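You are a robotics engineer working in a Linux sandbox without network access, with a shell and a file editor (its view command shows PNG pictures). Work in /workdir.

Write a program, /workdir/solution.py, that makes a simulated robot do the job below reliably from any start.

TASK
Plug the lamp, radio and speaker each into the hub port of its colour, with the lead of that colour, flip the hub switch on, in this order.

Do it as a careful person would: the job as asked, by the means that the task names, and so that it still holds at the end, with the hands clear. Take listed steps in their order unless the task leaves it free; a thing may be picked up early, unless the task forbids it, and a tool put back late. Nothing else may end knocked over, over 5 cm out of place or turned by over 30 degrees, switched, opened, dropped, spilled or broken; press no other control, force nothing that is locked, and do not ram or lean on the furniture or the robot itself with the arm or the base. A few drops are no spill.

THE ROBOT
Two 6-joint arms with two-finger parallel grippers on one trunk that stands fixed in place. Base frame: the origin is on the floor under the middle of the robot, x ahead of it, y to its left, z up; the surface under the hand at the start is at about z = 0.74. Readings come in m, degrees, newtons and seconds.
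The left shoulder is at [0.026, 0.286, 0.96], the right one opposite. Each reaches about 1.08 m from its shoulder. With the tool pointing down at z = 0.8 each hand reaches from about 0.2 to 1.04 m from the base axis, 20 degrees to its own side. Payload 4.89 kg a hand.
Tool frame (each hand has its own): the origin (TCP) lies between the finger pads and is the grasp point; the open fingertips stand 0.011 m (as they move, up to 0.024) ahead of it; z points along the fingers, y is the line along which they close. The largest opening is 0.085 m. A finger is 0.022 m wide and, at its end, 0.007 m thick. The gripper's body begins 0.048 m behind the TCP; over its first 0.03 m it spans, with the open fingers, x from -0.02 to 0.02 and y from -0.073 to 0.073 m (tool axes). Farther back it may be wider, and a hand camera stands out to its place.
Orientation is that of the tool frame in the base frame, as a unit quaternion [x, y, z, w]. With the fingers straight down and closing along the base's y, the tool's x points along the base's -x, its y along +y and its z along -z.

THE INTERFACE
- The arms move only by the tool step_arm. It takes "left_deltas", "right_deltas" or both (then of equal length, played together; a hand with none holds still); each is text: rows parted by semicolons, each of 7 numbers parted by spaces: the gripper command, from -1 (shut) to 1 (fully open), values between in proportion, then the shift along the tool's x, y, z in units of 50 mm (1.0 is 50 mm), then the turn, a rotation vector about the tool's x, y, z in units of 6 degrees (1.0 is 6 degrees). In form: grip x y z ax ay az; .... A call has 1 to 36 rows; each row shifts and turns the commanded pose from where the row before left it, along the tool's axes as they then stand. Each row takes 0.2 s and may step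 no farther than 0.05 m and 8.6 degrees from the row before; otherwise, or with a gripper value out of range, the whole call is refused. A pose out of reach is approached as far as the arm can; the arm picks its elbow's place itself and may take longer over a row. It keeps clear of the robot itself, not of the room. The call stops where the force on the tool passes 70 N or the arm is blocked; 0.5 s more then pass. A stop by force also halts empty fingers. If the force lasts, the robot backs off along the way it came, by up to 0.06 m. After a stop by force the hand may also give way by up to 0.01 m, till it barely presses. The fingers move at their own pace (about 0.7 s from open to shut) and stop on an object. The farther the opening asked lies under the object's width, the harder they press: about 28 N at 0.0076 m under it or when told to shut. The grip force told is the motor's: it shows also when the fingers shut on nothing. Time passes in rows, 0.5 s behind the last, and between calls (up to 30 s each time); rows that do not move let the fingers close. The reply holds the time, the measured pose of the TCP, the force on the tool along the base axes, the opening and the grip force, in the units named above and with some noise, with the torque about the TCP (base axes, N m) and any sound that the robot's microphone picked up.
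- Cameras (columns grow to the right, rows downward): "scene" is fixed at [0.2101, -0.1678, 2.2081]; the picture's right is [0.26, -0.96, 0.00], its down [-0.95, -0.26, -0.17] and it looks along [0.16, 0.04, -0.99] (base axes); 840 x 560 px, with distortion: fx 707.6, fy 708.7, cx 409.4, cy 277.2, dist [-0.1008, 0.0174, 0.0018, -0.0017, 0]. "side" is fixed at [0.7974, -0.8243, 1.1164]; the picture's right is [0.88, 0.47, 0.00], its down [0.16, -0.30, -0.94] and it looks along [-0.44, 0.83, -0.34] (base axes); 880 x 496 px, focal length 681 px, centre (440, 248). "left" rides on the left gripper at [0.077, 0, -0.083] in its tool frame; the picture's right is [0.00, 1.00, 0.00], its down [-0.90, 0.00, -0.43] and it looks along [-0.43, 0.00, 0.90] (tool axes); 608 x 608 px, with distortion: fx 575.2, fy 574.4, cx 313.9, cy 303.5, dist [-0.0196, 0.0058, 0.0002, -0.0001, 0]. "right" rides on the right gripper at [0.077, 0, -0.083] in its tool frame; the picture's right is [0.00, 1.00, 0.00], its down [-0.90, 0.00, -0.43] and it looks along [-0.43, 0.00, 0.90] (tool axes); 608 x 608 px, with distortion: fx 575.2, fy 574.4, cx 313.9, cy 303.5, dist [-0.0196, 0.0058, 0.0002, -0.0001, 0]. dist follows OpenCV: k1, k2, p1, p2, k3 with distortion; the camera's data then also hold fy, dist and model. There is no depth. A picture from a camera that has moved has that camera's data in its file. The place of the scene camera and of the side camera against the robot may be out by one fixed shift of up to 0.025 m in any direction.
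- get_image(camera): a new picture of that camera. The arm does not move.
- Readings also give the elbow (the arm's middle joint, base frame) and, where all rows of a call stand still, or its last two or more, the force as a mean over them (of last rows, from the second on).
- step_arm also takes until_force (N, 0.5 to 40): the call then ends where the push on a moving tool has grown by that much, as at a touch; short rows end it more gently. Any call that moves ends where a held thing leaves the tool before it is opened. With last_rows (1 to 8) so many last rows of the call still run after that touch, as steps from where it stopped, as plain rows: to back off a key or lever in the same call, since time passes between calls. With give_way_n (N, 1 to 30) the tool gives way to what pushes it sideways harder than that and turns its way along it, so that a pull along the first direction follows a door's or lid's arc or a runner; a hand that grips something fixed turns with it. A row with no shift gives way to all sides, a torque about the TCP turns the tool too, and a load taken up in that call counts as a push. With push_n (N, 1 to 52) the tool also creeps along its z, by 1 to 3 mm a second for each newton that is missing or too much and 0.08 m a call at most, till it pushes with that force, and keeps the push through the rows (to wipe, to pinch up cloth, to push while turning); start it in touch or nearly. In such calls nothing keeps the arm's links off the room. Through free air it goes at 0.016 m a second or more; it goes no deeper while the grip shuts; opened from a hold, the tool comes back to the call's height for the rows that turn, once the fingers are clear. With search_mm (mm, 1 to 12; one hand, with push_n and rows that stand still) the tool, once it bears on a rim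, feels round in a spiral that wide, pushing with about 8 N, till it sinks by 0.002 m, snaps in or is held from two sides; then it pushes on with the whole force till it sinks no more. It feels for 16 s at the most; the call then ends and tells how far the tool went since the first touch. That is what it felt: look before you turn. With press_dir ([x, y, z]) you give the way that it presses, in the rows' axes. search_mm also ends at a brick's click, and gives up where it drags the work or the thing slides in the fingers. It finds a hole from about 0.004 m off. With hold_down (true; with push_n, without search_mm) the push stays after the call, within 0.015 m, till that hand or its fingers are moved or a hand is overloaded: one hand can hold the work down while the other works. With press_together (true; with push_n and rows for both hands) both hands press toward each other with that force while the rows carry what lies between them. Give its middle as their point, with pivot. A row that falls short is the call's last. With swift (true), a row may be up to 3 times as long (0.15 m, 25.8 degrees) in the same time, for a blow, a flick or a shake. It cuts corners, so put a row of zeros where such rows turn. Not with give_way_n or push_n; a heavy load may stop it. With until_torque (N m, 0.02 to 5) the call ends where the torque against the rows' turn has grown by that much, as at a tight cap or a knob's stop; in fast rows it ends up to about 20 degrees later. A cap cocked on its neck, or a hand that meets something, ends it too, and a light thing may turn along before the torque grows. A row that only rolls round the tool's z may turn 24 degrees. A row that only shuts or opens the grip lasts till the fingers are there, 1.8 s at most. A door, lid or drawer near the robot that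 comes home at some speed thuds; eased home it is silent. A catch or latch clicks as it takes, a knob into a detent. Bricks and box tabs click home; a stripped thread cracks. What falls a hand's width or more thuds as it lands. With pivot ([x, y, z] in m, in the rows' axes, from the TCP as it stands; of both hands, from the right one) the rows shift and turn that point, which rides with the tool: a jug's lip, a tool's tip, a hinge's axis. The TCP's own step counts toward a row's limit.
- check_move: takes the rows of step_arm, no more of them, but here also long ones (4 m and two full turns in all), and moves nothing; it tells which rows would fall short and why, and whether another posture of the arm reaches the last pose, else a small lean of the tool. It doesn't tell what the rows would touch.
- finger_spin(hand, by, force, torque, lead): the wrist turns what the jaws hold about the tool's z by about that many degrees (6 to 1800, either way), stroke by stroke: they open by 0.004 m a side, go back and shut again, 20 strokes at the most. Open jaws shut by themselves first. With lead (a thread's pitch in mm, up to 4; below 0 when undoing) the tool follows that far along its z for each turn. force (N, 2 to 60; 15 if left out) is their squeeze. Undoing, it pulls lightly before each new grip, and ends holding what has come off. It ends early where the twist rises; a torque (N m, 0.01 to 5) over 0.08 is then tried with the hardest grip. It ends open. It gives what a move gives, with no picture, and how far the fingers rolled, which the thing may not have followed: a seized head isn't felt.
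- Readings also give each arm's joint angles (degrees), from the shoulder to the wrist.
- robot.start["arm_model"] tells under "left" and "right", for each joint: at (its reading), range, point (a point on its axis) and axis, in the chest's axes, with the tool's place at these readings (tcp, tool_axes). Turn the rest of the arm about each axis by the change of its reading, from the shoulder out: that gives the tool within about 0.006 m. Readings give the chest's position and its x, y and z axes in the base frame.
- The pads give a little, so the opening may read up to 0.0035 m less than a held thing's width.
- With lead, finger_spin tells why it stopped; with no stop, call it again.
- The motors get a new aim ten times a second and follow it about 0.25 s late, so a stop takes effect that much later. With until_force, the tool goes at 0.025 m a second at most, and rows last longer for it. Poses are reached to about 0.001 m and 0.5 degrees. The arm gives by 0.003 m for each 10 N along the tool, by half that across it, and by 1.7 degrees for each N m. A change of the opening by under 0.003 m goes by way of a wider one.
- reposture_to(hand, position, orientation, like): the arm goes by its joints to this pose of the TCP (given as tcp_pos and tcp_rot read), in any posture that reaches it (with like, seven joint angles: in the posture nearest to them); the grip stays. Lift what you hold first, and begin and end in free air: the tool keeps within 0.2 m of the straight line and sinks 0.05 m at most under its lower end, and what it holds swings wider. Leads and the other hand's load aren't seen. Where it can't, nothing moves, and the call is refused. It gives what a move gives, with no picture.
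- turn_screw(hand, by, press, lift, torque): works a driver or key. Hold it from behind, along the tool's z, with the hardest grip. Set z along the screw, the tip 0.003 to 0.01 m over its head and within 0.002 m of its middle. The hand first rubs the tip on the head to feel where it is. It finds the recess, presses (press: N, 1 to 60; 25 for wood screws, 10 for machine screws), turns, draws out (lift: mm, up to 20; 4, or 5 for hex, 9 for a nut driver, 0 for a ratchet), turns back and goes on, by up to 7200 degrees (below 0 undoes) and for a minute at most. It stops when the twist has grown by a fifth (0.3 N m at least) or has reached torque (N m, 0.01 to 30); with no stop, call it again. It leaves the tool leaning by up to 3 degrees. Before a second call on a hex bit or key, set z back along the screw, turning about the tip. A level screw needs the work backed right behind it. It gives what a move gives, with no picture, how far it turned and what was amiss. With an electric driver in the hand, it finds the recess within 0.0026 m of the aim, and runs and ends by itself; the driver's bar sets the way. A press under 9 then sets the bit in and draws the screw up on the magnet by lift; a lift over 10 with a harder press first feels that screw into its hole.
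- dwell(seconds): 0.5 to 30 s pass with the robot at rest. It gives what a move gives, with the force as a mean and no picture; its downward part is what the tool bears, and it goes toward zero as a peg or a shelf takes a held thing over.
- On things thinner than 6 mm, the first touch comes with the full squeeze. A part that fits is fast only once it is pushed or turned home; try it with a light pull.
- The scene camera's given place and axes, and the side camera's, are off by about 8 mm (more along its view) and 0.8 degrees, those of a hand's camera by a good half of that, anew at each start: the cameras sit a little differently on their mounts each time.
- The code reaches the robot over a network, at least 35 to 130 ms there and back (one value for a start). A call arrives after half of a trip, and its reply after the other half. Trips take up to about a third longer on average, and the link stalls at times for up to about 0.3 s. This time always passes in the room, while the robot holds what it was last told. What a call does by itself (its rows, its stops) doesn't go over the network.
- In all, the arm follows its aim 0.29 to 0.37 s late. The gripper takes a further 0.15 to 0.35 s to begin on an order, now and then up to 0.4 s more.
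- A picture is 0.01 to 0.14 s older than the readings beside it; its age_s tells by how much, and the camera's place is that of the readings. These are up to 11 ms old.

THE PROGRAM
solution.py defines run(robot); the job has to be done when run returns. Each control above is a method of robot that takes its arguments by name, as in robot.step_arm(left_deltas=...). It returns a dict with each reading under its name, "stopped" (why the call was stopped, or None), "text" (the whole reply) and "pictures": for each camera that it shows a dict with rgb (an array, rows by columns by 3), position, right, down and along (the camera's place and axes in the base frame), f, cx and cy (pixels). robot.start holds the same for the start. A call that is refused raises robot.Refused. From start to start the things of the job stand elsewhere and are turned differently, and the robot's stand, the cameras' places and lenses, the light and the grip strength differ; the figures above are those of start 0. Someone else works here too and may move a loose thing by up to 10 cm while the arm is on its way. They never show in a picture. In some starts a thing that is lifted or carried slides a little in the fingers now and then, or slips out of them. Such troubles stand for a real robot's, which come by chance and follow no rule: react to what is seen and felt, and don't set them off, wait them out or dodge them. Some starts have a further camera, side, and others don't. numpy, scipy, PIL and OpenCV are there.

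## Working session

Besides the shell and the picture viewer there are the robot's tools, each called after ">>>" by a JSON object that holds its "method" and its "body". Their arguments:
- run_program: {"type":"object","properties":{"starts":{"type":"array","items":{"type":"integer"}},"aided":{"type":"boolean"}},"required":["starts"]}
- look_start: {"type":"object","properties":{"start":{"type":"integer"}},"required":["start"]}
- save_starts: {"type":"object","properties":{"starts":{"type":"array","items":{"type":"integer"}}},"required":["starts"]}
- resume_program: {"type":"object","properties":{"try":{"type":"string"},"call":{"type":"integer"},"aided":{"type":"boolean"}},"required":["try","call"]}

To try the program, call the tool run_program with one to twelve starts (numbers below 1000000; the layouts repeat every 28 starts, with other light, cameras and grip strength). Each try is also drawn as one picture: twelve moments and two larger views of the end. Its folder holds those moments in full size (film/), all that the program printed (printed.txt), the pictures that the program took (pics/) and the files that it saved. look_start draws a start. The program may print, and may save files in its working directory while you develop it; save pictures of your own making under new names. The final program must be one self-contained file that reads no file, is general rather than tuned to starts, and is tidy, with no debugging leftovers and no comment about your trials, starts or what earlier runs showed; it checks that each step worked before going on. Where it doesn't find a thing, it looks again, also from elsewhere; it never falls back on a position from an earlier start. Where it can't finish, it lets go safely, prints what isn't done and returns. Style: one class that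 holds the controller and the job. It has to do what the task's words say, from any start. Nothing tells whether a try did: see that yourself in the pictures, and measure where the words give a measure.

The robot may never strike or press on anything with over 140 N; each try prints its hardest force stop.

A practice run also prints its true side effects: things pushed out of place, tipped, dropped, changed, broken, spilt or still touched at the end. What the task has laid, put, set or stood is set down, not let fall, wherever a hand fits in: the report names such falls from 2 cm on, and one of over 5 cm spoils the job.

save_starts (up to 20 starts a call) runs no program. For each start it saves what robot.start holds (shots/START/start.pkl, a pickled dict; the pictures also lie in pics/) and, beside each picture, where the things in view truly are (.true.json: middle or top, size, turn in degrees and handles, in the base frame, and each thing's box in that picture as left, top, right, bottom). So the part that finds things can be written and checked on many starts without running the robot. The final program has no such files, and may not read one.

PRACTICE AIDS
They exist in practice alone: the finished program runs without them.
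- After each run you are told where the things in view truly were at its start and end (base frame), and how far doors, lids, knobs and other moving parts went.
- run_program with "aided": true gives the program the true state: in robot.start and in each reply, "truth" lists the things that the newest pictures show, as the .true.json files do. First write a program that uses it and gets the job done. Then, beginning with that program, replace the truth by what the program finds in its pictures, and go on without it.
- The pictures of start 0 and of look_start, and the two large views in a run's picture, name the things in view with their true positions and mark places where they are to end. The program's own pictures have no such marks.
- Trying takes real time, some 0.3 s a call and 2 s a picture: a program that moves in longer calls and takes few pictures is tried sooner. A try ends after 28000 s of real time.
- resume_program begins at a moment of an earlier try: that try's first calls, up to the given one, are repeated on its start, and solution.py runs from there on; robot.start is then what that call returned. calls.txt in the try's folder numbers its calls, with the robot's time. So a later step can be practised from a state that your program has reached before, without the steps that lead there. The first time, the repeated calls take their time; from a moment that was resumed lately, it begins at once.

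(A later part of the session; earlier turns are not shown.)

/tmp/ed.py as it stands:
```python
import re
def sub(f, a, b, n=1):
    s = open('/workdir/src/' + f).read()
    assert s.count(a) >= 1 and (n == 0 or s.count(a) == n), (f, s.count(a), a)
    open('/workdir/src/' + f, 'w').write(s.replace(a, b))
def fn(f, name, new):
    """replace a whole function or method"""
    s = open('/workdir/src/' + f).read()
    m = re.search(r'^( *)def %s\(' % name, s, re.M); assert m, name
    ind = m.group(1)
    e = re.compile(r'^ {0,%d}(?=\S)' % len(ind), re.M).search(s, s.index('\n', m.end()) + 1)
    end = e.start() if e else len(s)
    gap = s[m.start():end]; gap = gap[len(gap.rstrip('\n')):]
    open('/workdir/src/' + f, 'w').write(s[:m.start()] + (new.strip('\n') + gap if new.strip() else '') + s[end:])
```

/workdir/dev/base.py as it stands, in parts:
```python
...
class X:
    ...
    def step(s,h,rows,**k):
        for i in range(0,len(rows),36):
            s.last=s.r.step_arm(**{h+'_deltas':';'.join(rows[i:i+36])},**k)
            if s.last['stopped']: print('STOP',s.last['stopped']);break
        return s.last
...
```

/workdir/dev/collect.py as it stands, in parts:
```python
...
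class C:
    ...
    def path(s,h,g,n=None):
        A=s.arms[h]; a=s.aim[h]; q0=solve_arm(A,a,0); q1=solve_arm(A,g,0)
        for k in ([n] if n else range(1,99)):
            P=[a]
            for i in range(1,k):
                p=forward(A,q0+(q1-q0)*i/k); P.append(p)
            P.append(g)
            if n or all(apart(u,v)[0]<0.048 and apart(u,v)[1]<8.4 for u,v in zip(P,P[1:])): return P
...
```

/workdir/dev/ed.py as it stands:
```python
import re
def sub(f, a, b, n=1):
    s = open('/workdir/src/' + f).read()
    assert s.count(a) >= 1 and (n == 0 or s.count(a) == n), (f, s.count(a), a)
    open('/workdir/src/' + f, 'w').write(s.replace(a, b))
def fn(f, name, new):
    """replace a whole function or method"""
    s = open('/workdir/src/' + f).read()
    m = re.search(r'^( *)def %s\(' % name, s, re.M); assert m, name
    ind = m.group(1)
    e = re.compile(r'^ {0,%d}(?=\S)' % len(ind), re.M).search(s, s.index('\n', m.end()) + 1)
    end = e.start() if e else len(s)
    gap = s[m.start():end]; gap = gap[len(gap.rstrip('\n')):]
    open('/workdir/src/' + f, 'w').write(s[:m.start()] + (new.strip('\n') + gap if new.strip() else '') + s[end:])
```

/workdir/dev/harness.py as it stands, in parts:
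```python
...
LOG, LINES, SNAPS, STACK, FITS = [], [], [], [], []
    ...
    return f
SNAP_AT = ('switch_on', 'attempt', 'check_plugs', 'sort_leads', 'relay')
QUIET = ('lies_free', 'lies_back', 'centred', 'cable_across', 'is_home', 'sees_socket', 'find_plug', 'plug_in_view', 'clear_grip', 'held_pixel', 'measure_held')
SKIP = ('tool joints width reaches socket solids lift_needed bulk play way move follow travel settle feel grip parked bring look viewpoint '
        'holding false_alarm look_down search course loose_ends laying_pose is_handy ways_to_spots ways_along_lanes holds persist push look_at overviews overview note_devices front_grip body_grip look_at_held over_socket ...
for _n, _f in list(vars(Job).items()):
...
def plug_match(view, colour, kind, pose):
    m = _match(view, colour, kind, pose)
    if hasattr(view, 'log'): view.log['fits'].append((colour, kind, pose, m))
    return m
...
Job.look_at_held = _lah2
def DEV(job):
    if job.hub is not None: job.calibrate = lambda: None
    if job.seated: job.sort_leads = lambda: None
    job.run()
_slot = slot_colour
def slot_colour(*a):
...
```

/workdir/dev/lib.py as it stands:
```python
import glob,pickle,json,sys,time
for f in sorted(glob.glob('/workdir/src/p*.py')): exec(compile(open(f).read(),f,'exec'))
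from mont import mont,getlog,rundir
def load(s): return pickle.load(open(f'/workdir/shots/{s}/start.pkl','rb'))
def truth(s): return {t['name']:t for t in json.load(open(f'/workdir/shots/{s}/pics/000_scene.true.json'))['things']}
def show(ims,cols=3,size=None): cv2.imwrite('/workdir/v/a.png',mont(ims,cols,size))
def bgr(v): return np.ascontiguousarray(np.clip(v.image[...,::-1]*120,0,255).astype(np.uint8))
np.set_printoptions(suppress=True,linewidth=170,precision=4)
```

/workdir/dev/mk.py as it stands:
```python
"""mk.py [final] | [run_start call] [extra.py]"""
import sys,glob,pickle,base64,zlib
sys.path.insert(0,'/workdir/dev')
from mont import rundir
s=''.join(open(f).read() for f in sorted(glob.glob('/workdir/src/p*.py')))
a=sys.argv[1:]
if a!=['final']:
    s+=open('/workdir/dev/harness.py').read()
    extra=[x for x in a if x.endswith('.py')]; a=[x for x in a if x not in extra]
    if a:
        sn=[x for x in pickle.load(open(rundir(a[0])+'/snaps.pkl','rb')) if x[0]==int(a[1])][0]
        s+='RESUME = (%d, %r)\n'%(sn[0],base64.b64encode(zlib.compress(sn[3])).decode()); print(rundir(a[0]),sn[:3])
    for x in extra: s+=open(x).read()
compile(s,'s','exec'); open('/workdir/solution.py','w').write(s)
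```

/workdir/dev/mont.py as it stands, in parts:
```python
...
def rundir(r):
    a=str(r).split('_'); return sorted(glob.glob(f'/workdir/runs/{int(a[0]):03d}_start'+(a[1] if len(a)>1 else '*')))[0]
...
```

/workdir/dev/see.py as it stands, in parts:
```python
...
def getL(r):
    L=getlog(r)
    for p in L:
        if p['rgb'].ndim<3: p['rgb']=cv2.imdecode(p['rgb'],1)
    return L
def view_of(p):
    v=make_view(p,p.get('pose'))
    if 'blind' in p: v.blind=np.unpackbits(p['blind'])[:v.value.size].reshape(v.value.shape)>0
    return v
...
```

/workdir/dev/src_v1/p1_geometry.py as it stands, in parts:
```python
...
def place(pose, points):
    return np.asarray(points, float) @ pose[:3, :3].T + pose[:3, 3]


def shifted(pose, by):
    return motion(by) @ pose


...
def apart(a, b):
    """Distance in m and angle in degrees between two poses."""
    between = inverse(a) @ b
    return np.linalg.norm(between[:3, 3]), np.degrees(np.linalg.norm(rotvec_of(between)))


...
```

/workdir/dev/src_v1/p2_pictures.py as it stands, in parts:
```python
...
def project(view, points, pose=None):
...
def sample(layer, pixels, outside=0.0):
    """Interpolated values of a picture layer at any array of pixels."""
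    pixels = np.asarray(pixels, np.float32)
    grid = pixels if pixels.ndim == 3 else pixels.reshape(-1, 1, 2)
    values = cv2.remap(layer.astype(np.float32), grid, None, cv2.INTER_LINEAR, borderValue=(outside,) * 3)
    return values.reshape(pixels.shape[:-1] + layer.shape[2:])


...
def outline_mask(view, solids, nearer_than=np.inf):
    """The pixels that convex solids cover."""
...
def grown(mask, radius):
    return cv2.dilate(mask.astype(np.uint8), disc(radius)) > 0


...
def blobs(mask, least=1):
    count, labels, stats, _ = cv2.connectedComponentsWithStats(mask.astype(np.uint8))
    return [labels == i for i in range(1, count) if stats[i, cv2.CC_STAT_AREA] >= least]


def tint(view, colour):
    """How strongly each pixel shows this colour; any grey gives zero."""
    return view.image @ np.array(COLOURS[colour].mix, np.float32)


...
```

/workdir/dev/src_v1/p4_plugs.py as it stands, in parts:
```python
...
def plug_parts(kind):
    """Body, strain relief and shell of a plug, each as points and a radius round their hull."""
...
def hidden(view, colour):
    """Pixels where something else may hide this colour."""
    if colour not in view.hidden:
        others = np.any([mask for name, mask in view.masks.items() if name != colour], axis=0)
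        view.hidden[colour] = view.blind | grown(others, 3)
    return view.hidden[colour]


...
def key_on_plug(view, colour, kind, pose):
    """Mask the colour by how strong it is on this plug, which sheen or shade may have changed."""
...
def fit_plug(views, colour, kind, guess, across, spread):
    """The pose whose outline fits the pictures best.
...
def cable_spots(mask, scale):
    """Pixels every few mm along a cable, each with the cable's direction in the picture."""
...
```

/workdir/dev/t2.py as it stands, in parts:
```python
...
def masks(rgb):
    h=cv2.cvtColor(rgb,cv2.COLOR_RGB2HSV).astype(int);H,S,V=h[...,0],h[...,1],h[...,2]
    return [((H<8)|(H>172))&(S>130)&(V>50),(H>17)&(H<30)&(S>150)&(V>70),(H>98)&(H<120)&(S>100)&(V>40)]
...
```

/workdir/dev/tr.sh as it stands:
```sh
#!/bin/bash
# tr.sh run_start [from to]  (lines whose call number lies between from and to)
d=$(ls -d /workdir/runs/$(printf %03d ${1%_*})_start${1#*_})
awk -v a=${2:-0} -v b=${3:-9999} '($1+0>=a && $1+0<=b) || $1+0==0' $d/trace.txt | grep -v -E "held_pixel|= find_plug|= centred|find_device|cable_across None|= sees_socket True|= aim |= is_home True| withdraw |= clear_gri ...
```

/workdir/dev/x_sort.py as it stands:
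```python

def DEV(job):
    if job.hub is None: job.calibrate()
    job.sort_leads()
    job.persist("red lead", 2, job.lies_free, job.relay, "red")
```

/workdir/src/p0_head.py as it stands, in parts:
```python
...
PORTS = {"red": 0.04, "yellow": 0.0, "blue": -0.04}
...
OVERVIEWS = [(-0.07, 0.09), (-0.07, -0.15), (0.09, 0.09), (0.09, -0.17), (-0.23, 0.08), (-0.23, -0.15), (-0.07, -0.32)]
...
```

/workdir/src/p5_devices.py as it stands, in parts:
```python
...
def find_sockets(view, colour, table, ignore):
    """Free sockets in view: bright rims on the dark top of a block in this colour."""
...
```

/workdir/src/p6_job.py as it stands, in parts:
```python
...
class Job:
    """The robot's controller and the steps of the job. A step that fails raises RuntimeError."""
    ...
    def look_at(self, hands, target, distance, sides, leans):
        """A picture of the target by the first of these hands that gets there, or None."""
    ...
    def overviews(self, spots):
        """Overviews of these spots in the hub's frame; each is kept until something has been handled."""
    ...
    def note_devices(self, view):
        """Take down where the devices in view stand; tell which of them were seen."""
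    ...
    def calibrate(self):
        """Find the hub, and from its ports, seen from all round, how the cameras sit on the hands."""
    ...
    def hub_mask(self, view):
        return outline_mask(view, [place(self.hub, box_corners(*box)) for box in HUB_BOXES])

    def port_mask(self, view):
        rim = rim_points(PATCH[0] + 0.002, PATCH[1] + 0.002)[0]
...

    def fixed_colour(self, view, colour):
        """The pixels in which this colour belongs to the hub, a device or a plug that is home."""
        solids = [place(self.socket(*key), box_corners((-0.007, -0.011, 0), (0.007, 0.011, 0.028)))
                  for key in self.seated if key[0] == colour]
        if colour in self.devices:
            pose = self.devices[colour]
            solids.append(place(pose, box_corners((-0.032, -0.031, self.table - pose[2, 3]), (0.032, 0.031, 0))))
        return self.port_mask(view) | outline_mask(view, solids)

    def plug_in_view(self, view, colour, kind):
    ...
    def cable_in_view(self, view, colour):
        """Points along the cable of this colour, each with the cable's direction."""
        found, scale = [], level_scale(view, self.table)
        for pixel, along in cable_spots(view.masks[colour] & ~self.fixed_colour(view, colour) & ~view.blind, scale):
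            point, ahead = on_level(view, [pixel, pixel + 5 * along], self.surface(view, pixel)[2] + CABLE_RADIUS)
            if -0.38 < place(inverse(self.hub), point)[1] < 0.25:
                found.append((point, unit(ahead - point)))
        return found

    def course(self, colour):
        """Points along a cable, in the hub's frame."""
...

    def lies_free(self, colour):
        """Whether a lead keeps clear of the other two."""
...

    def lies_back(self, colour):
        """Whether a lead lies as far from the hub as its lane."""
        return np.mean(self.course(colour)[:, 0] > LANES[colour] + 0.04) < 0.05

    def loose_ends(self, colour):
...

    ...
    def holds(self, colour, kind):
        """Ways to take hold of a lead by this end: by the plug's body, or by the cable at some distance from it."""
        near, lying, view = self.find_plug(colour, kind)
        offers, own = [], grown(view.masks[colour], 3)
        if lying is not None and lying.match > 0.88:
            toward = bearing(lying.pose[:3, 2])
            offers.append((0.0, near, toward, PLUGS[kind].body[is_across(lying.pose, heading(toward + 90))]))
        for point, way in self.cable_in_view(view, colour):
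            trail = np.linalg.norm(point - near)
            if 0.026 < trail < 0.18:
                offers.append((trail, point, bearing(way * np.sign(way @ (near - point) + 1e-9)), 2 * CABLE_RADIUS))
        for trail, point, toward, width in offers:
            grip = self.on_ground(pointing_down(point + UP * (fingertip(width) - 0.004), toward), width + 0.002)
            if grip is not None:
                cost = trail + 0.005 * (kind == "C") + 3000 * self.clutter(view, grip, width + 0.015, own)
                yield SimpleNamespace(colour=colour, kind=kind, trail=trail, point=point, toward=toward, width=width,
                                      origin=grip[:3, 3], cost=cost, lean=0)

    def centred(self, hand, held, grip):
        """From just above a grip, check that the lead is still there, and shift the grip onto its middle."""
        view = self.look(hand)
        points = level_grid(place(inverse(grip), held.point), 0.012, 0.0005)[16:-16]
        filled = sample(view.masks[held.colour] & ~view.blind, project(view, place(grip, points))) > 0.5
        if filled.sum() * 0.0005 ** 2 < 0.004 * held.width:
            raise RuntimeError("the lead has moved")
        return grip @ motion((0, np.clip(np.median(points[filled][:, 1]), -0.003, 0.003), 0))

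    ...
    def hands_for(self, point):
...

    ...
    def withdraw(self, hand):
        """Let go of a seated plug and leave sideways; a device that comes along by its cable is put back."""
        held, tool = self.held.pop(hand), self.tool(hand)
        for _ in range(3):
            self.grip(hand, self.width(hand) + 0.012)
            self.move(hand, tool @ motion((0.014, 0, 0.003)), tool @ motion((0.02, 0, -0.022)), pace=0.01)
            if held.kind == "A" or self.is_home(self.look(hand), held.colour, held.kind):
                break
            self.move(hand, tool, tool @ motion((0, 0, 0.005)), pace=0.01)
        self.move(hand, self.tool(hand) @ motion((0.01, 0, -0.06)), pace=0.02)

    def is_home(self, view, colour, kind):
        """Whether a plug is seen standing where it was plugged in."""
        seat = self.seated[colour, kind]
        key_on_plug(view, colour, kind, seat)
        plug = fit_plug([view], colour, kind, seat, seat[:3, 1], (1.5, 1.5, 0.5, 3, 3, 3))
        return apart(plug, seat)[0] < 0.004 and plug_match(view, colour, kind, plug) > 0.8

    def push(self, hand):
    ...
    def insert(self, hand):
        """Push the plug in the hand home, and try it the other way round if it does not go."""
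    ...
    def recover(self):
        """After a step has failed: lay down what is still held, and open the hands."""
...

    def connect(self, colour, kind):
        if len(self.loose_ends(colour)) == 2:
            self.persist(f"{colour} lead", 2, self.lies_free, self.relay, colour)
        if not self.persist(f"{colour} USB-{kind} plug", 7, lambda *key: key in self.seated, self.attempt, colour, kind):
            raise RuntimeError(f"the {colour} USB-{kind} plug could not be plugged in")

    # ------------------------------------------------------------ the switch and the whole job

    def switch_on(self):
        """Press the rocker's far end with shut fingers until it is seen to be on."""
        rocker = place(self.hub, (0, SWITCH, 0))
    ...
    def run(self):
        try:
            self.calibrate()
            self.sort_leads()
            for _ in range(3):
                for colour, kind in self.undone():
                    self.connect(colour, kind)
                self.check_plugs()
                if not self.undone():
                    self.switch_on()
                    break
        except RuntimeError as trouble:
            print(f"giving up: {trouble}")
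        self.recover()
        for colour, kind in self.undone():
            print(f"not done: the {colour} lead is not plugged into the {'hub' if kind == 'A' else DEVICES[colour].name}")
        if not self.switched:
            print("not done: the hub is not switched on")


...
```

View /workdir/v/a.png

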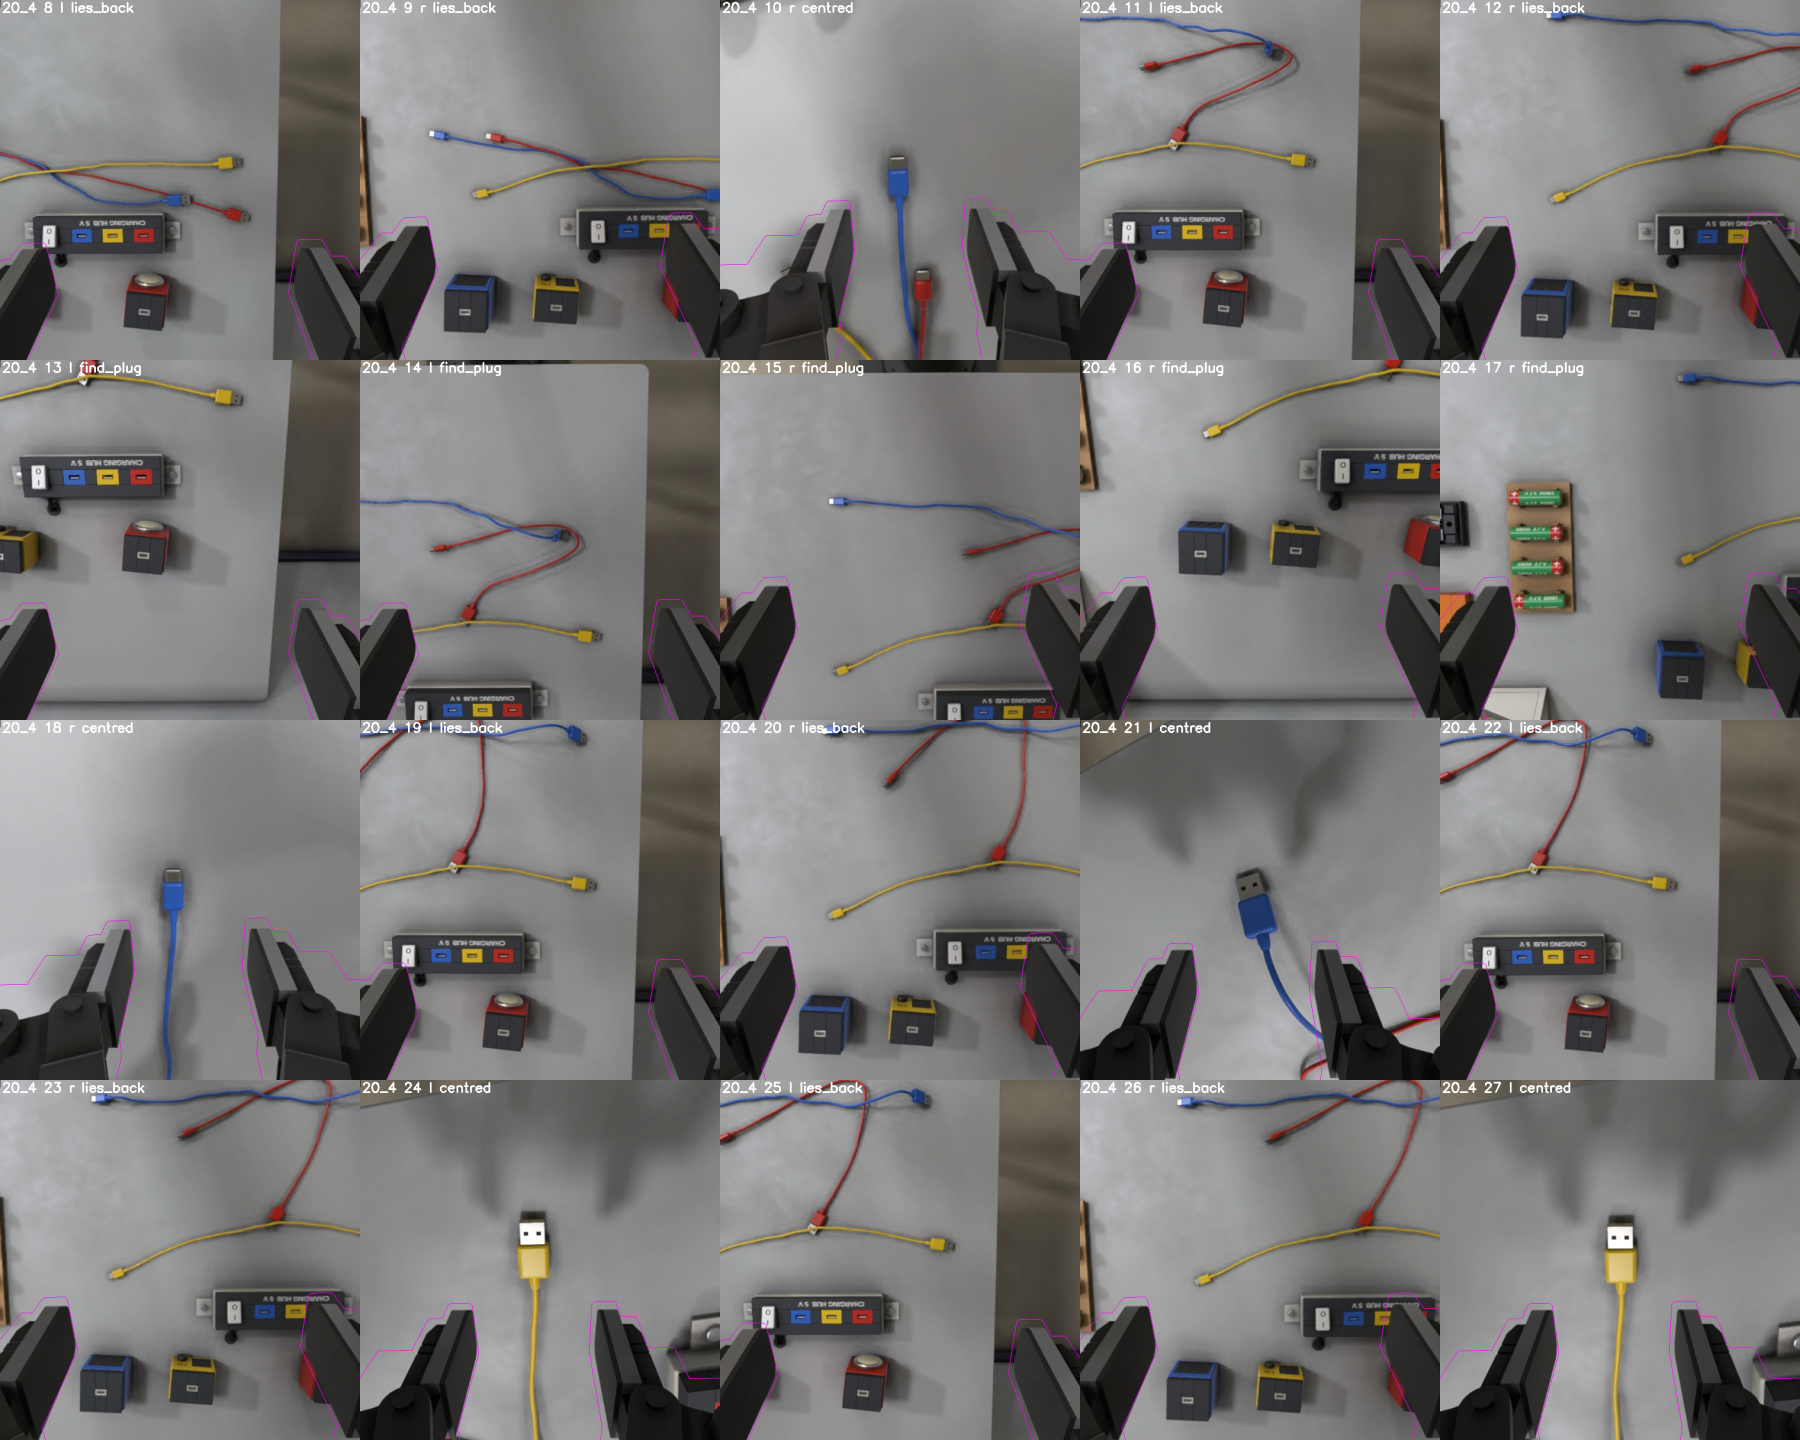

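```bash
cd /workdir && cat > dev/off.py <<'E'
from see import *
def job_at(r,call):
    sn=[x for x in pickle.load(open(rundir(r)+'/snaps.pkl','rb')) if x[0]==call][0]
    job=Job.__new__(Job); job.scenes={}; job.current=set(); job.strayed=set(); job.switched=False
    vars(job).update(pickle.loads(sn[3])); return job
def with_views(job,L,*idx):
    for spot,i in zip(OVERVIEWS,idx):
        job.scenes[spot]=view_of(L[i]); job.current.add(spot); job.note_devices(job.scenes[spot])
    return job
E
cat > dev/t14.py <<'E'
from off import *
L=getL('20_4'); job=with_views(job_at('20_4',90),L,22,23)
c=job.course('blue'); print(len(c)); print(np.round(c[c[:,0]>-0.24]*1e3))
def pieces(job,colour):
    o=[]
    for view in job.overviews(OVERVIEWS[:2]):
        leads={n:view.masks[n]&~job.fixed_colour(view,n)&~view.blind for n in PORTS}
        own=leads.pop(colour); beside=grown(np.any(list(leads.values()),0),3)
        o.append(sum(np.any(p&beside) for p in blobs(own,15)))
    return o
for r,call,pairs in (('20_4',90,((8,9),(11,12),(19,20),(22,23))),('20_3',17,((8,9),))):
    L=getL(r)
    for ij in pairs:
        job=with_views(job_at(r,call),L,*ij); print(r,ij,{c:pieces(job,c) for c in PORTS})
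E
cd dev && python3 t14.py
```

```text
111
[[ -4. -56.   2.]
 [ -2. -56.   2.]
 [  1. -56.   2.]
 [  3. -56.   2.]
 [ -4. -57.   2.]
 [ -1. -57.   2.]
 [  1. -57.   2.]]
20_4 (8, 9) {'red': [np.int64(2), np.int64(2)], 'yellow': [np.int64(1), np.int64(1)], 'blue': [np.int64(2), np.int64(3)]}
20_4 (11, 12) {'red': [np.int64(2), np.int64(1)], 'yellow': [np.int64(1), np.int64(1)], 'blue': [np.int64(1), np.int64(0)]}
20_4 (19, 20) {'red': [np.int64(4), np.int64(3)], 'yellow': [np.int64(1), np.int64(1)], 'blue': [np.int64(1), np.int64(1)]}
20_4 (22, 23) {'red': [np.int64(4), np.int64(4)], 'yellow': [np.int64(1), np.int64(1)], 'blue': [np.int64(1), np.int64(1)]}
20_3 (8, 9) {'red': [np.int64(1), np.int64(1)], 'yellow': [np.int64(2), np.int64(2)], 'blue': [np.int64(0), np.int64(0)]}
```

```bash
cd /workdir && python3 - <<'E'
import sys; sys.path.insert(0,'dev')
from ed import *
J='p6_job.py'
sub(J,"        return self.port_mask(view) | outline_mask(view, solids)\n",'''        return grown(self.port_mask(view) | outline_mask(view, solids), 3)

    def lead_pixels(self, view, colour):
        return view.masks[colour] & ~self.fixed_colour(view, colour) & ~view.blind
''')
sub(J,"cable_spots(view.masks[colour] & ~self.fixed_colour(view, colour) & ~view.blind, scale)","cable_spots(self.lead_pixels(view, colour), scale)")
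sub(J,'''    def lies_back(self, colour):''','''    def is_covered(self, colour):
        """Whether another lead lies across this one, and so cuts it in two in a picture."""
        for view in self.overviews(OVERVIEWS[:2]):
            others = grown(np.any([self.lead_pixels(view, name) for name in PORTS if name != colour], axis=0), 3)
            if sum(np.any(piece & others) for piece in blobs(self.lead_pixels(view, colour), 15)) > 1:
                return True
        return False

    def lies_back(self, colour):''')
sub(J,'''        filled = sample(view.masks[held.colour] & ~view.blind, project(view, place(grip, points))) > 0.5
''','''        strength = sample(tint(view, held.colour) * ~hidden(view, held.colour), project(view, place(grip, points)))
        filled = strength > max(0.5 * np.percentile(strength, 95), 0.1)
''')
sub(J,"0.005 * (kind == \"C\")","0.02 * (kind == \"C\")")
fn(J,'persist','')
fn(J,'sort_leads','''
    def try_to(self, name, step, *what):
        """Do a step and tell whether it went through; if not, make ready for the next try."""
        try:
            step(*what)
            return True
        except RuntimeError as trouble:
            print(f"{name}: {trouble}")
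            self.recover()
            return False

    def sort_leads(self):
        """Part the loose leads, the top one first, and lay back those that are needed later.

        A lead that is plugged in while it runs under another would end looped through it.
        """
        tries = {colour: 0 for colour in PORTS if len(self.loose_ends(colour)) == 2}
        later = set(list(tries)[1:])
        while True:
            untidy = [colour for colour in reversed(tries) if tries[colour] < 3
                      and (not self.lies_free(colour) or colour in later and not self.lies_back(colour))]
            if not untidy:
                return
            colour = min(untidy, key=lambda colour: self.is_covered(colour) + tries[colour])
            tries[colour] += 1
            if self.try_to(f"{colour} lead", self.relay, colour):
                later.discard(colour)
''')
fn(J,'connect','''
    def connect(self, colour, kind):
        if kind == "A":
            self.try_to("leads", self.sort_leads)
        for _ in range(7):
            self.try_to(f"{colour} USB-{kind} plug", self.attempt, colour, kind)
            if (colour, kind) in self.seated:
                return
        raise RuntimeError(f"the {colour} USB-{kind} plug could not be plugged in")
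''')
sub(J,"            self.sort_leads()\n            for _ in range(3):","            for _ in range(3):")
s=open('dev/harness.py').read()
s=s.replace("holds persist push","holds try_to lead_pixels push").replace("    if job.seated: job.sort_leads = lambda: None\n","").replace("QUIET = (","QUIET = ('is_covered', ")
open('dev/harness.py','w').write(s)
open('dev/x_sort.py','w').write('''
def DEV(job):
    if job.hub is None: job.calibrate()
    job.sort_leads()
''')
E
sed -i 's/= centred|/= centred|= lies_free True|= lies_back True|= is_covered False| set_down |/' dev/tr.sh
cat > dev/t15.py <<'E'
from off import *
L=getL('19_13'); job=job_at('19_13',238)
for i,c in ((24,'red'),(42,'yellow'),(59,'blue'),(60,'blue'),(61,'blue')):
    v=view_of(L[i]); seat=job.seated[c,'C']
    for d in (0,0.006,0.012,0.02):
        s=shifted(seat,(0,0,-d)); v=view_of(L[i])
        key_on_plug(v,c,'C',s); p=fit_plug([v],c,'C',s,s[:3,1],(1.5,1.5,0.5,3,3,3))
        body=outline_mask(v,[place(p,plug_parts('C')[0][0])])&~v.blind
        print(i,d,'%.1f %.2f fill %.2f'%(apart(p,s)[0]*1e3,plug_match(v,c,'C',p),v.masks[c][body].mean()),end=' | ')
    print()
for i in (62,63):
    v=view_of(L[i]); print([len(find_sockets(v,c,job.table,job.hub_mask(v))) for c in PORTS])
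E
cd dev && python3 t15.py; cd .. ; python3 dev/mk.py; python3 dev/lint.py
```

```text
24 0 0.2 0.98 fill 1.00 | 24 0.006 4.5 0.91 fill 1.00 | 24 0.012 8.7 0.83 fill 1.00 | 24 0.02 1.6 0.13 fill 0.00 | 
42 0 0.2 0.97 fill 1.00 | 42 0.006 4.3 1.00 fill 1.00 | 42 0.012 2.8 0.73 fill 0.78 | 42 0.02 3.1 0.57 fill 0.63 | 
59 0 2.8 0.63 fill 0.92 | 59 0.006 1.4 0.55 fill 0.85 | 59 0.012 1.9 0.58 fill 0.74 | 59 0.02 1.7 0.33 fill 0.43 | 
60 0 2.1 0.67 fill 0.98 | 60 0.006 1.6 0.52 fill 0.79 | 60 0.012 1.4 0.45 fill 0.50 | 60 0.02 5.0 0.42 fill 0.44 | 
61 0 1.3 0.70 fill 1.00 | 61 0.006 1.8 0.53 fill 0.77 | 61 0.012 1.5 0.45 fill 0.47 | 61 0.02 4.6 0.43 fill 0.45 | 
[0, 0, 0]
[0, 0, 0]
unused []
lines 1642 long [520, 831, 869, 912, 985, 1023, 1236, 1634]
```

```bash
cd /workdir && python3 - <<'E'
import sys; sys.path.insert(0,'dev')
from ed import *
J='p6_job.py'
sub(J,"        return apart(plug, seat)[0] < 0.004 and plug_match(view, colour, kind, plug) > 0.8\n",
"""        body = outline_mask(view, [place(plug, plug_parts(kind)[0][0])]) & ~view.blind
        return apart(plug, seat)[0] < 0.004 and np.sum(view.masks[colour] & body) > 0.88 * np.sum(body)
""")
open('dev/x_radio.py','w').write('''
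def DEV(job):
    job.calibrate()
    list(job.overviews(OVERVIEWS[:2]))
    t = [p['truth'] for p in LOG if 'yellow radio' in p['truth']][-1]['yellow radio']; print(t)
    c = np.array(t['centre'])
    for sides, leans in (([180], (22, 10, 0)), ([180], (-15,)), ([90], (-15, 0)), ([270], (-15, 0)), ([0], (-15, 0, 15))):
        job.look_at(job.hands_for(c) , c, 0.2, sides, leans)
''')
E
python3 dev/mk.py
```

```text
(no output)
```

>>> {"method": "run_program", "body": {"starts": [4,19], "aided": true}}

```text
start 4: the program ran to its end; ended at 638 s after 311 calls; force stops 0; side effects: none; picture: runs/021_start4/film.png
truly, at the start (base frame, m): short red lead middle [0.673, 0.044, 0.743]; red lead usb-a plug middle [0.724, 0.232, 0.744], turned 165.0 degrees; red lead usb-c plug middle [0.623, -0.141, 0.743], turned -12.0 degrees; short yellow lead middle [0.664, 0.026, 0.744]; yellow lead usb-a plug middle [0.653, 0.22, 0.744], turned -175.0 degrees; yellow lead usb-c plug middle [0.698, -0.162, 0.743], turned 11.0 degrees; short blue lead middle [0.666, -0.033, 0.742]; blue lead usb-a plug middle [0.702, 0.152, 0.747], turned -175.0 degrees; blue lead usb-c plug middle [0.619, -0.217, 0.743], turned -12.0 degrees; hub switch middle [0.745, -0.01, 0.772], turned to -12.0 degrees (shut -12.0, open 12.0); green cell middle [0.613, -0.36, 0.761], turned -90.0 degrees; green cell middle [0.658, -0.36, 0.761], turned 90.0 degrees; red lamp middle [0.831, 0.113, 0.77], turned -97.0 degrees; green cell middle [0.703, -0.36, 0.761], turned 90.0 degrees; cell rest middle [0.68, -0.36, 0.75], turned -90.0 degrees; green cell middle [0.748, -0.36, 0.761], turned -90.0 degrees
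truly, at the end (base frame, m): short red lead middle [0.513, 0.008, 0.748]; red lead usb-a plug middle [0.513, 0.188, 0.75], turned -16.0 degrees; red lead usb-c plug middle [0.523, -0.178, 0.747], turned -94.0 degrees; short yellow lead middle [0.487, -0.016, 0.744]; yellow lead usb-a plug middle [0.514, 0.175, 0.745], turned -179.0 degrees; yellow lead usb-c plug middle [0.509, -0.191, 0.743], turned 41.0 degrees; short blue lead middle [0.505, 0.044, 0.75]; blue lead usb-a plug middle [0.46, 0.192, 0.746], turned 164.0 degrees; blue lead usb-c plug middle [0.583, 0.004, 0.743], turned 98.0 degrees; hub switch middle [0.745, -0.01, 0.772], turned to -12.0 degrees (shut -12.0, open 12.0); green cell middle [0.613, -0.36, 0.761], turned -90.0 degrees; green cell middle [0.658, -0.36, 0.761], turned 90.0 degrees; battery case middle [0.645, -0.57, 0.751], turned -90.0 degrees; cell rest middle [0.68, -0.36, 0.75], turned -90.0 degrees; green cell middle [0.703, -0.36, 0.761], turned 90.0 degrees; green cell middle [0.748, -0.36, 0.761], turned -90.0 degrees
truly, parts that move: hub switch turns from -12 (shut) to 12 (open) degrees: -12 at the start, -12 to -12 on the way, -12 at the end
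red USB-A plug: a move was stopped: stopped in row 2 (left hand): the held thing left the tool; the commanded pose is now the measured one
red USB-A plug: the fingers did not shut on it
red USB-A plug: a move was stopped: stopped in row 1 (left hand): the held thing left the tool; the commanded pose is now the measured one
red USB-A plug: the fingers did not shut on it
red USB-A plug: the fingers did not shut on it
red USB-A plug: the fingers did not shut on it
red USB-A plug: the fingers did not shut on it
giving up: the red USB-A plug could not be plugged in
not done: the red lead is not plugged into the hub
not done: the red lead is not plugged into the lamp
not done: the yellow lead is not plugged into the hub
not done: the yellow lead is not plugged into the radio
not done: the blue lead is not plugged into the hub
not done: the blue lead is not plugged into the speaker
not done: the hub is not switched on

start 19: the program did not end by itself; ended at 731 s after 406 calls; force stops 0; side effects: the physics blew up; ch red is still touched; ch yellow is still touched; ch blue is still touched; picture: runs/021_start19/film.png
truly, at the start (base frame, m): short red lead middle [0.697, 0.152, 0.742]; red lead usb-a plug middle [0.722, 0.344, 0.744], turned 173.0 degrees; red lead usb-c plug middle [0.627, -0.015, 0.743], turned -47.0 degrees; short yellow lead middle [0.702, 0.053, 0.742]; yellow lead usb-a plug middle [0.718, 0.248, 0.744], turned 175.0 degrees; yellow lead usb-c plug middle [0.685, -0.138, 0.743], turned -5.0 degrees; short blue lead middle [0.545, 0.098, 0.742]; blue lead usb-a plug middle [0.484, 0.284, 0.744], turned -162.0 degrees; blue lead usb-c plug middle [0.604, -0.085, 0.743], turned 18.0 degrees; hub switch middle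 [0.745, 0.09, 0.772], turned to -12.0 degrees (shut -12.0, open 12.0); green cell middle [0.613, -0.26, 0.761], turned -90.0 degrees; green cell middle [0.658, -0.26, 0.761], turned 90.0 degrees; green cell middle [0.703, -0.26, 0.761], turned 90.0 degrees; cell rest middle [0.68, -0.26, 0.75], turned -90.0 degrees; red lamp middle [0.825, 0.297, 0.77], turned -94.0 degrees; green cell middle [0.748, -0.26, 0.761], turned -90.0 degrees
truly, parts that move: hub switch turns from -12 (shut) to 12 (open) degrees: -12 at the start, -12 to 0 on the way, 0 at the end
yellow lead: a move was stopped: stopped in row 9 (right hand): the held thing left the tool; the commanded pose is now the measured one
yellow USB-C plug: the fingers did not shut on it
blue USB-C plug: the plug has turned in the fingers
blue USB-C plug: the plug has turned in the fingers
blue USB-C plug: the fingers met something on the way down
```

```bash
cd /workdir; X='truth|piv|plug_in_view' dev/tr.sh 21_4 | head -90
```

```text
 17 30.2 p8 calib <745.0 69.9 770.0 z0/90.0 x-0> 0.53 8
 17 30.2 p8 sort_leads
 23 44.5 p10 = lies_free False
 23 44.5 p10 = lies_free False
 23 44.5 p10 = lies_free False
 23 44.5 p10 = is_covered True
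 23 44.5 p10 = is_covered True
 23 44.5 p10 relay yellow
 32 59.2 p11 shut left 15.6
 43 88.1 p13 = lies_free False
 43 88.1 p13 = lies_free False
 43 88.1 p13 = is_covered True
 43 88.1 p13 = is_covered True
 43 88.1 p13 relay blue
 50 101.2 p14 shut right 11.4
 61 129.6 p16 = lies_free False
 61 129.6 p16 = lies_free False
 61 129.6 p16 = lies_free False
 61 129.6 p16 = is_covered True
 61 129.6 p16 = is_covered True
 61 129.6 p16 relay blue
 70 145.4 p17 shut right 11.2
 81 173.2 p19 = lies_free False
 81 173.2 p19 = lies_free False
 81 173.2 p19 = lies_free False
 81 173.2 p19 = is_covered True
 81 173.2 p19 = is_covered True
 81 173.2 p19 relay red
 89 193.1 p20 shut left 8.1
 93 210.3 p20 ! 3 touch [-0.0, 0.0, 2.0]
100 223.2 p22 = lies_free False
100 223.2 p22 = lies_free False
100 223.2 p22 = lies_free False
100 223.2 p22 = is_covered True
100 223.2 p22 relay red
107 237.4 p23 shut right 6.2
118 265.9 p25 = lies_free False
118 265.9 p25 = lies_free False
118 265.9 p25 = lies_free False
118 265.9 p25 = is_covered True
118 265.9 p25 = is_covered True
118 265.9 p25 relay blue
129 284.3 p27 shut left 15.6
140 313.2 p29 = lies_free False
140 313.2 p29 = lies_free False
140 313.2 p29 = is_covered True
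140 313.2 p29 relay yellow
147 328.9 p30 shut left 15.4
158 359.3 p32 = lies_free False
158 359.3 p32 = lies_free False
158 359.3 p32 relay yellow
168 379.1 p34 shut left 15.7
172 395.9 p34 ! 3 touch [0.0, 1.0, 0.0]
179 408.8 p36 = lies_free False
179 408.8 p36 = is_covered True
179 408.8 p36 relay red
191 431.4 p38 shut left 15.7
195 449.3 p38 ! 3 touch [-1.0, -1.0, 2.0]
197 452.4 p38 attempt red A
201 460.1 p40 pick left
208 470.0 p41 shut left 12.1
210 472.2 p41 ! the held thing left the tool [-0.0, -0.0, 0.0]
210 472.2 p41 recover
213 478.8 p41 attempt red A
217 486.0 p43 pick left
224 496.1 p44 shut left 15.5
224 496.1 p44 X pick the
224 496.1 p44 recover
227 502.8 p44 attempt red A
231 510.1 p46 pick left
240 521.5 p47 shut left 11.8
242 523.7 p47 ! the held thing left the tool [-1.0, 0.0, 1.0]
242 523.7 p47 recover
245 530.4 p47 attempt red A
249 537.8 p49 pick left
258 549.6 p50 shut left 15.6
258 549.6 p50 X pick the
258 549.6 p50 recover
261 556.3 p50 attempt red A
265 563.8 p52 pick left
273 574.7 p53 shut left 15.7
273 574.7 p53 X pick the
273 574.7 p53 recover
276 581.4 p53 attempt red A
280 588.9 p55 pick left
289 600.5 p56 shut left 15.6
289 600.5 p56 X pick the
289 600.5 p56 recover
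292 607.4 p56 attempt red A
296 615.0 p58 pick left
```

```bash
cd /workdir && python3 dev/see.py 21_4:11,12,14,15,17,18,20,21,23,24,27,28,30,31,34,35,38,39,40,42,43,46,49,52 6 300
```

```text
(no output)
```

View /workdir/v/a.png

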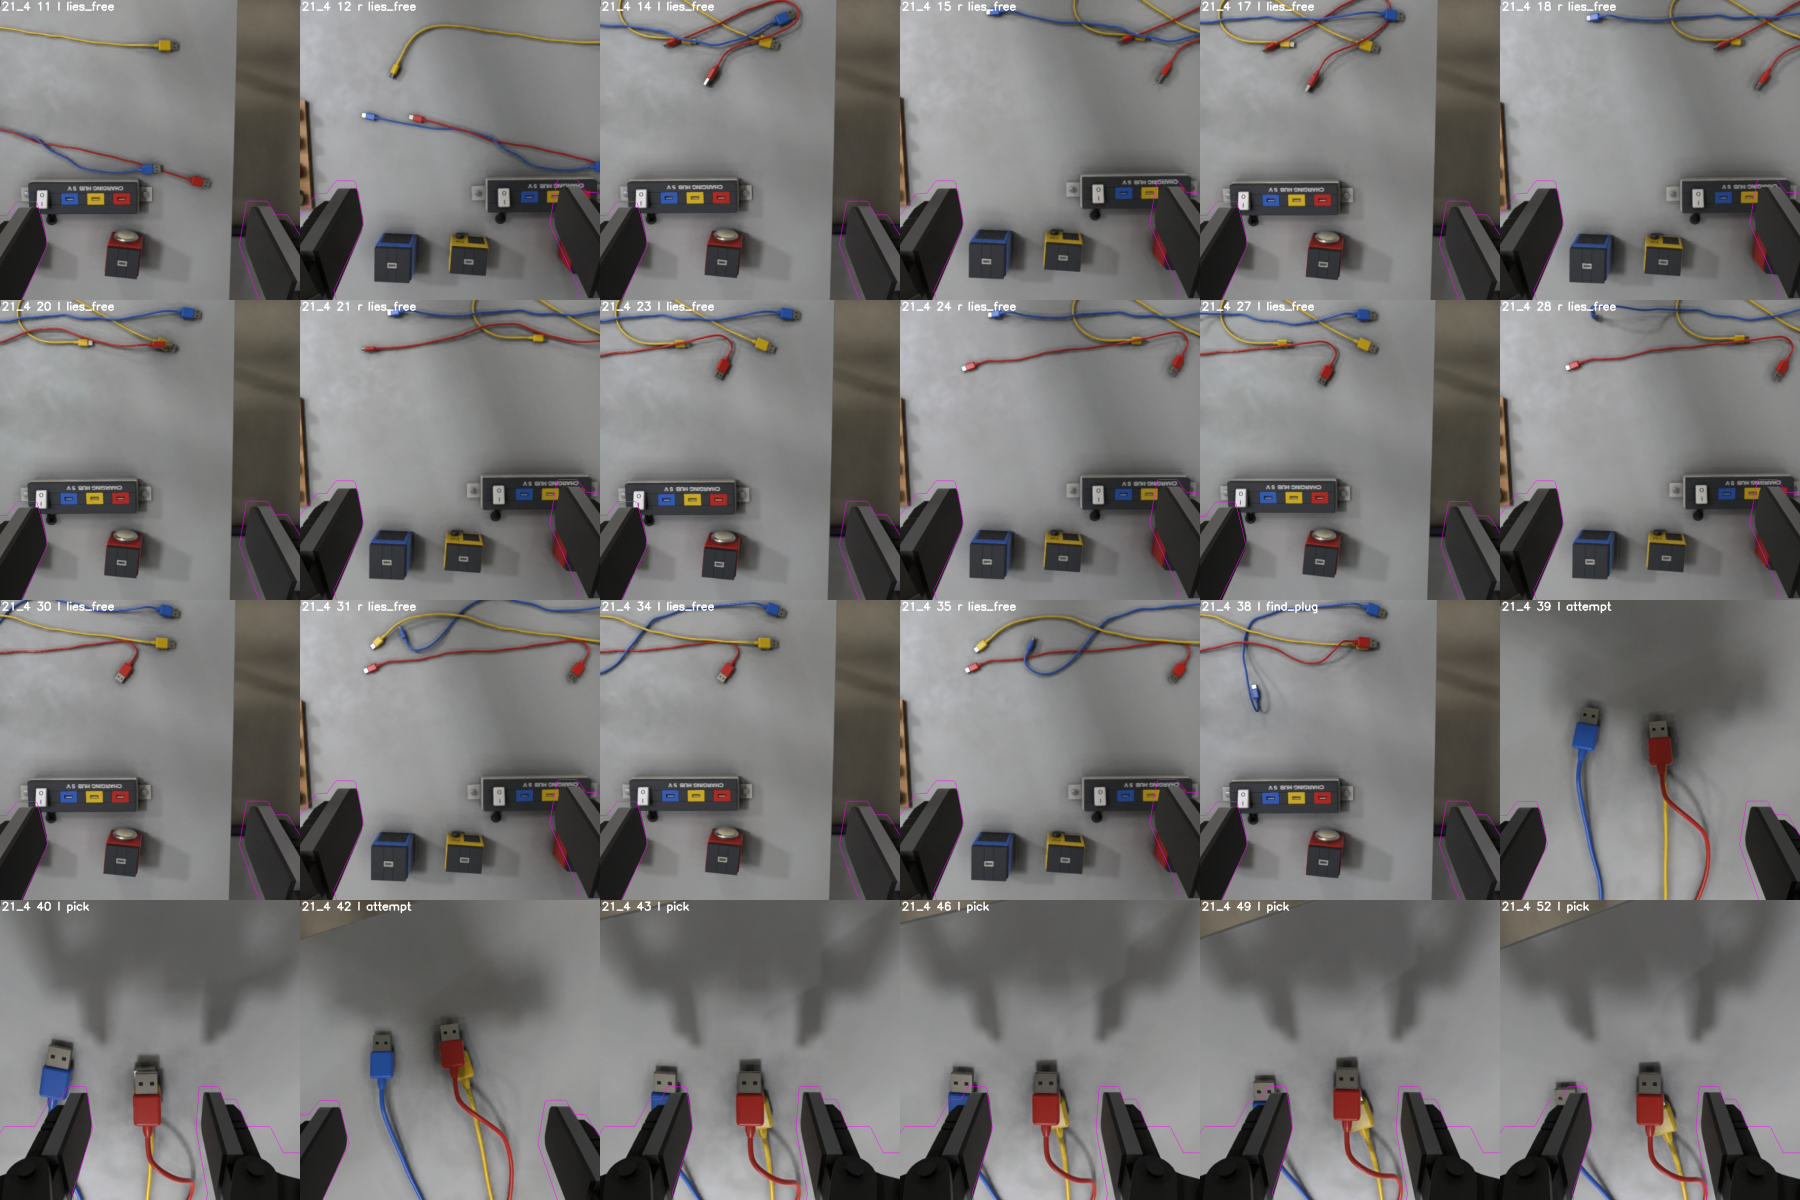

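```bash
cd /workdir && X='truth|piv|plug_in_view|lies_free' dev/tr.sh 21_19 | head -120; tail -3 runs/021_start19/calls.txt
```

```text
404 728.8 s step_arm
405 729.7 s step_arm
406 730.7 s step_armawk: fatal: cannot open file `/workdir/runs/021_start19/trace.txt' for reading: No such file or directory
```

```bash
cd /workdir && ls runs/021_start19 runs/021_start19/film; ls runs/021_start19/pics | grep png | wc -l; ls runs/021_start19/pics | grep png | tail -42 | tr '\n' ' '; cat runs/021_start19/printed.txt; tail -22 runs/021_start19/calls.txt | tr '\n' ';'
```

```text
runs/021_start19:
calls.txt
film
film.png
pics
printed.txt
solution.py

runs/021_start19/film:
00_0s.png
01_28s.png
02_59s.png
03_103s.png
04_137s.png
05_177s.png
06_225s.png
07_282s.png
08_352s.png
09_460s.png
10_567s.png
11_708s.png
98
251_left.png 254_right.png 256_right.png 268_left.png 271_right.png 274_right.png 282_left.png 283_right.png 293_left.png 294_right.png 297_left.png 304_left.png 308_left.png 310_left.png 312_left.png 314_left.png 326_left.png 327_right.png 336_left.png 337_right.png 340_right.png 351_left.png 354_right.png 356_right.png 368_left.png 369_right.png 382_left.png 385_right.png 387_right.png 395_left.png 396_right.png 409_left.png 411_left.png 414_right.png 416_right.png 419_right.png 422_left.png 431_left.png 435_right.png 437_right.png 445_left.png 446_right.png yellow lead: a move was stopped: stopped in row 9 (right hand): the held thing left the tool; the commanded pose is now the measured one
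yellow USB-C plug: the fingers did not shut on it
blue USB-C plug: the plug has turned in the fingers
blue USB-C plug: the plug has turned in the fingers
blue USB-C plug: the fingers met something on the way down
385 699.2 s step_arm;386 699.3 s get_image;387 704.7 s step_arm;388 708.4 s step_arm;389 708.4 s get_image;390 710.7 s step_arm;391 710.8 s get_image;392 712.9 s step_arm;393 713.8 s step_arm;394 715.0 s step_arm;395 716.5 s step_arm;396 718.6 s step_arm;397 721.0 s step_arm;398 724.4 s step_arm;399 724.4 s get_image;400 724.6 s get_image;401 726.2 s step_arm;402 727.1 s step_arm;403 728.0 s step_arm;404 728.8 s step_arm;405 729.7 s step_arm;406 730.7 s step_arm;
```

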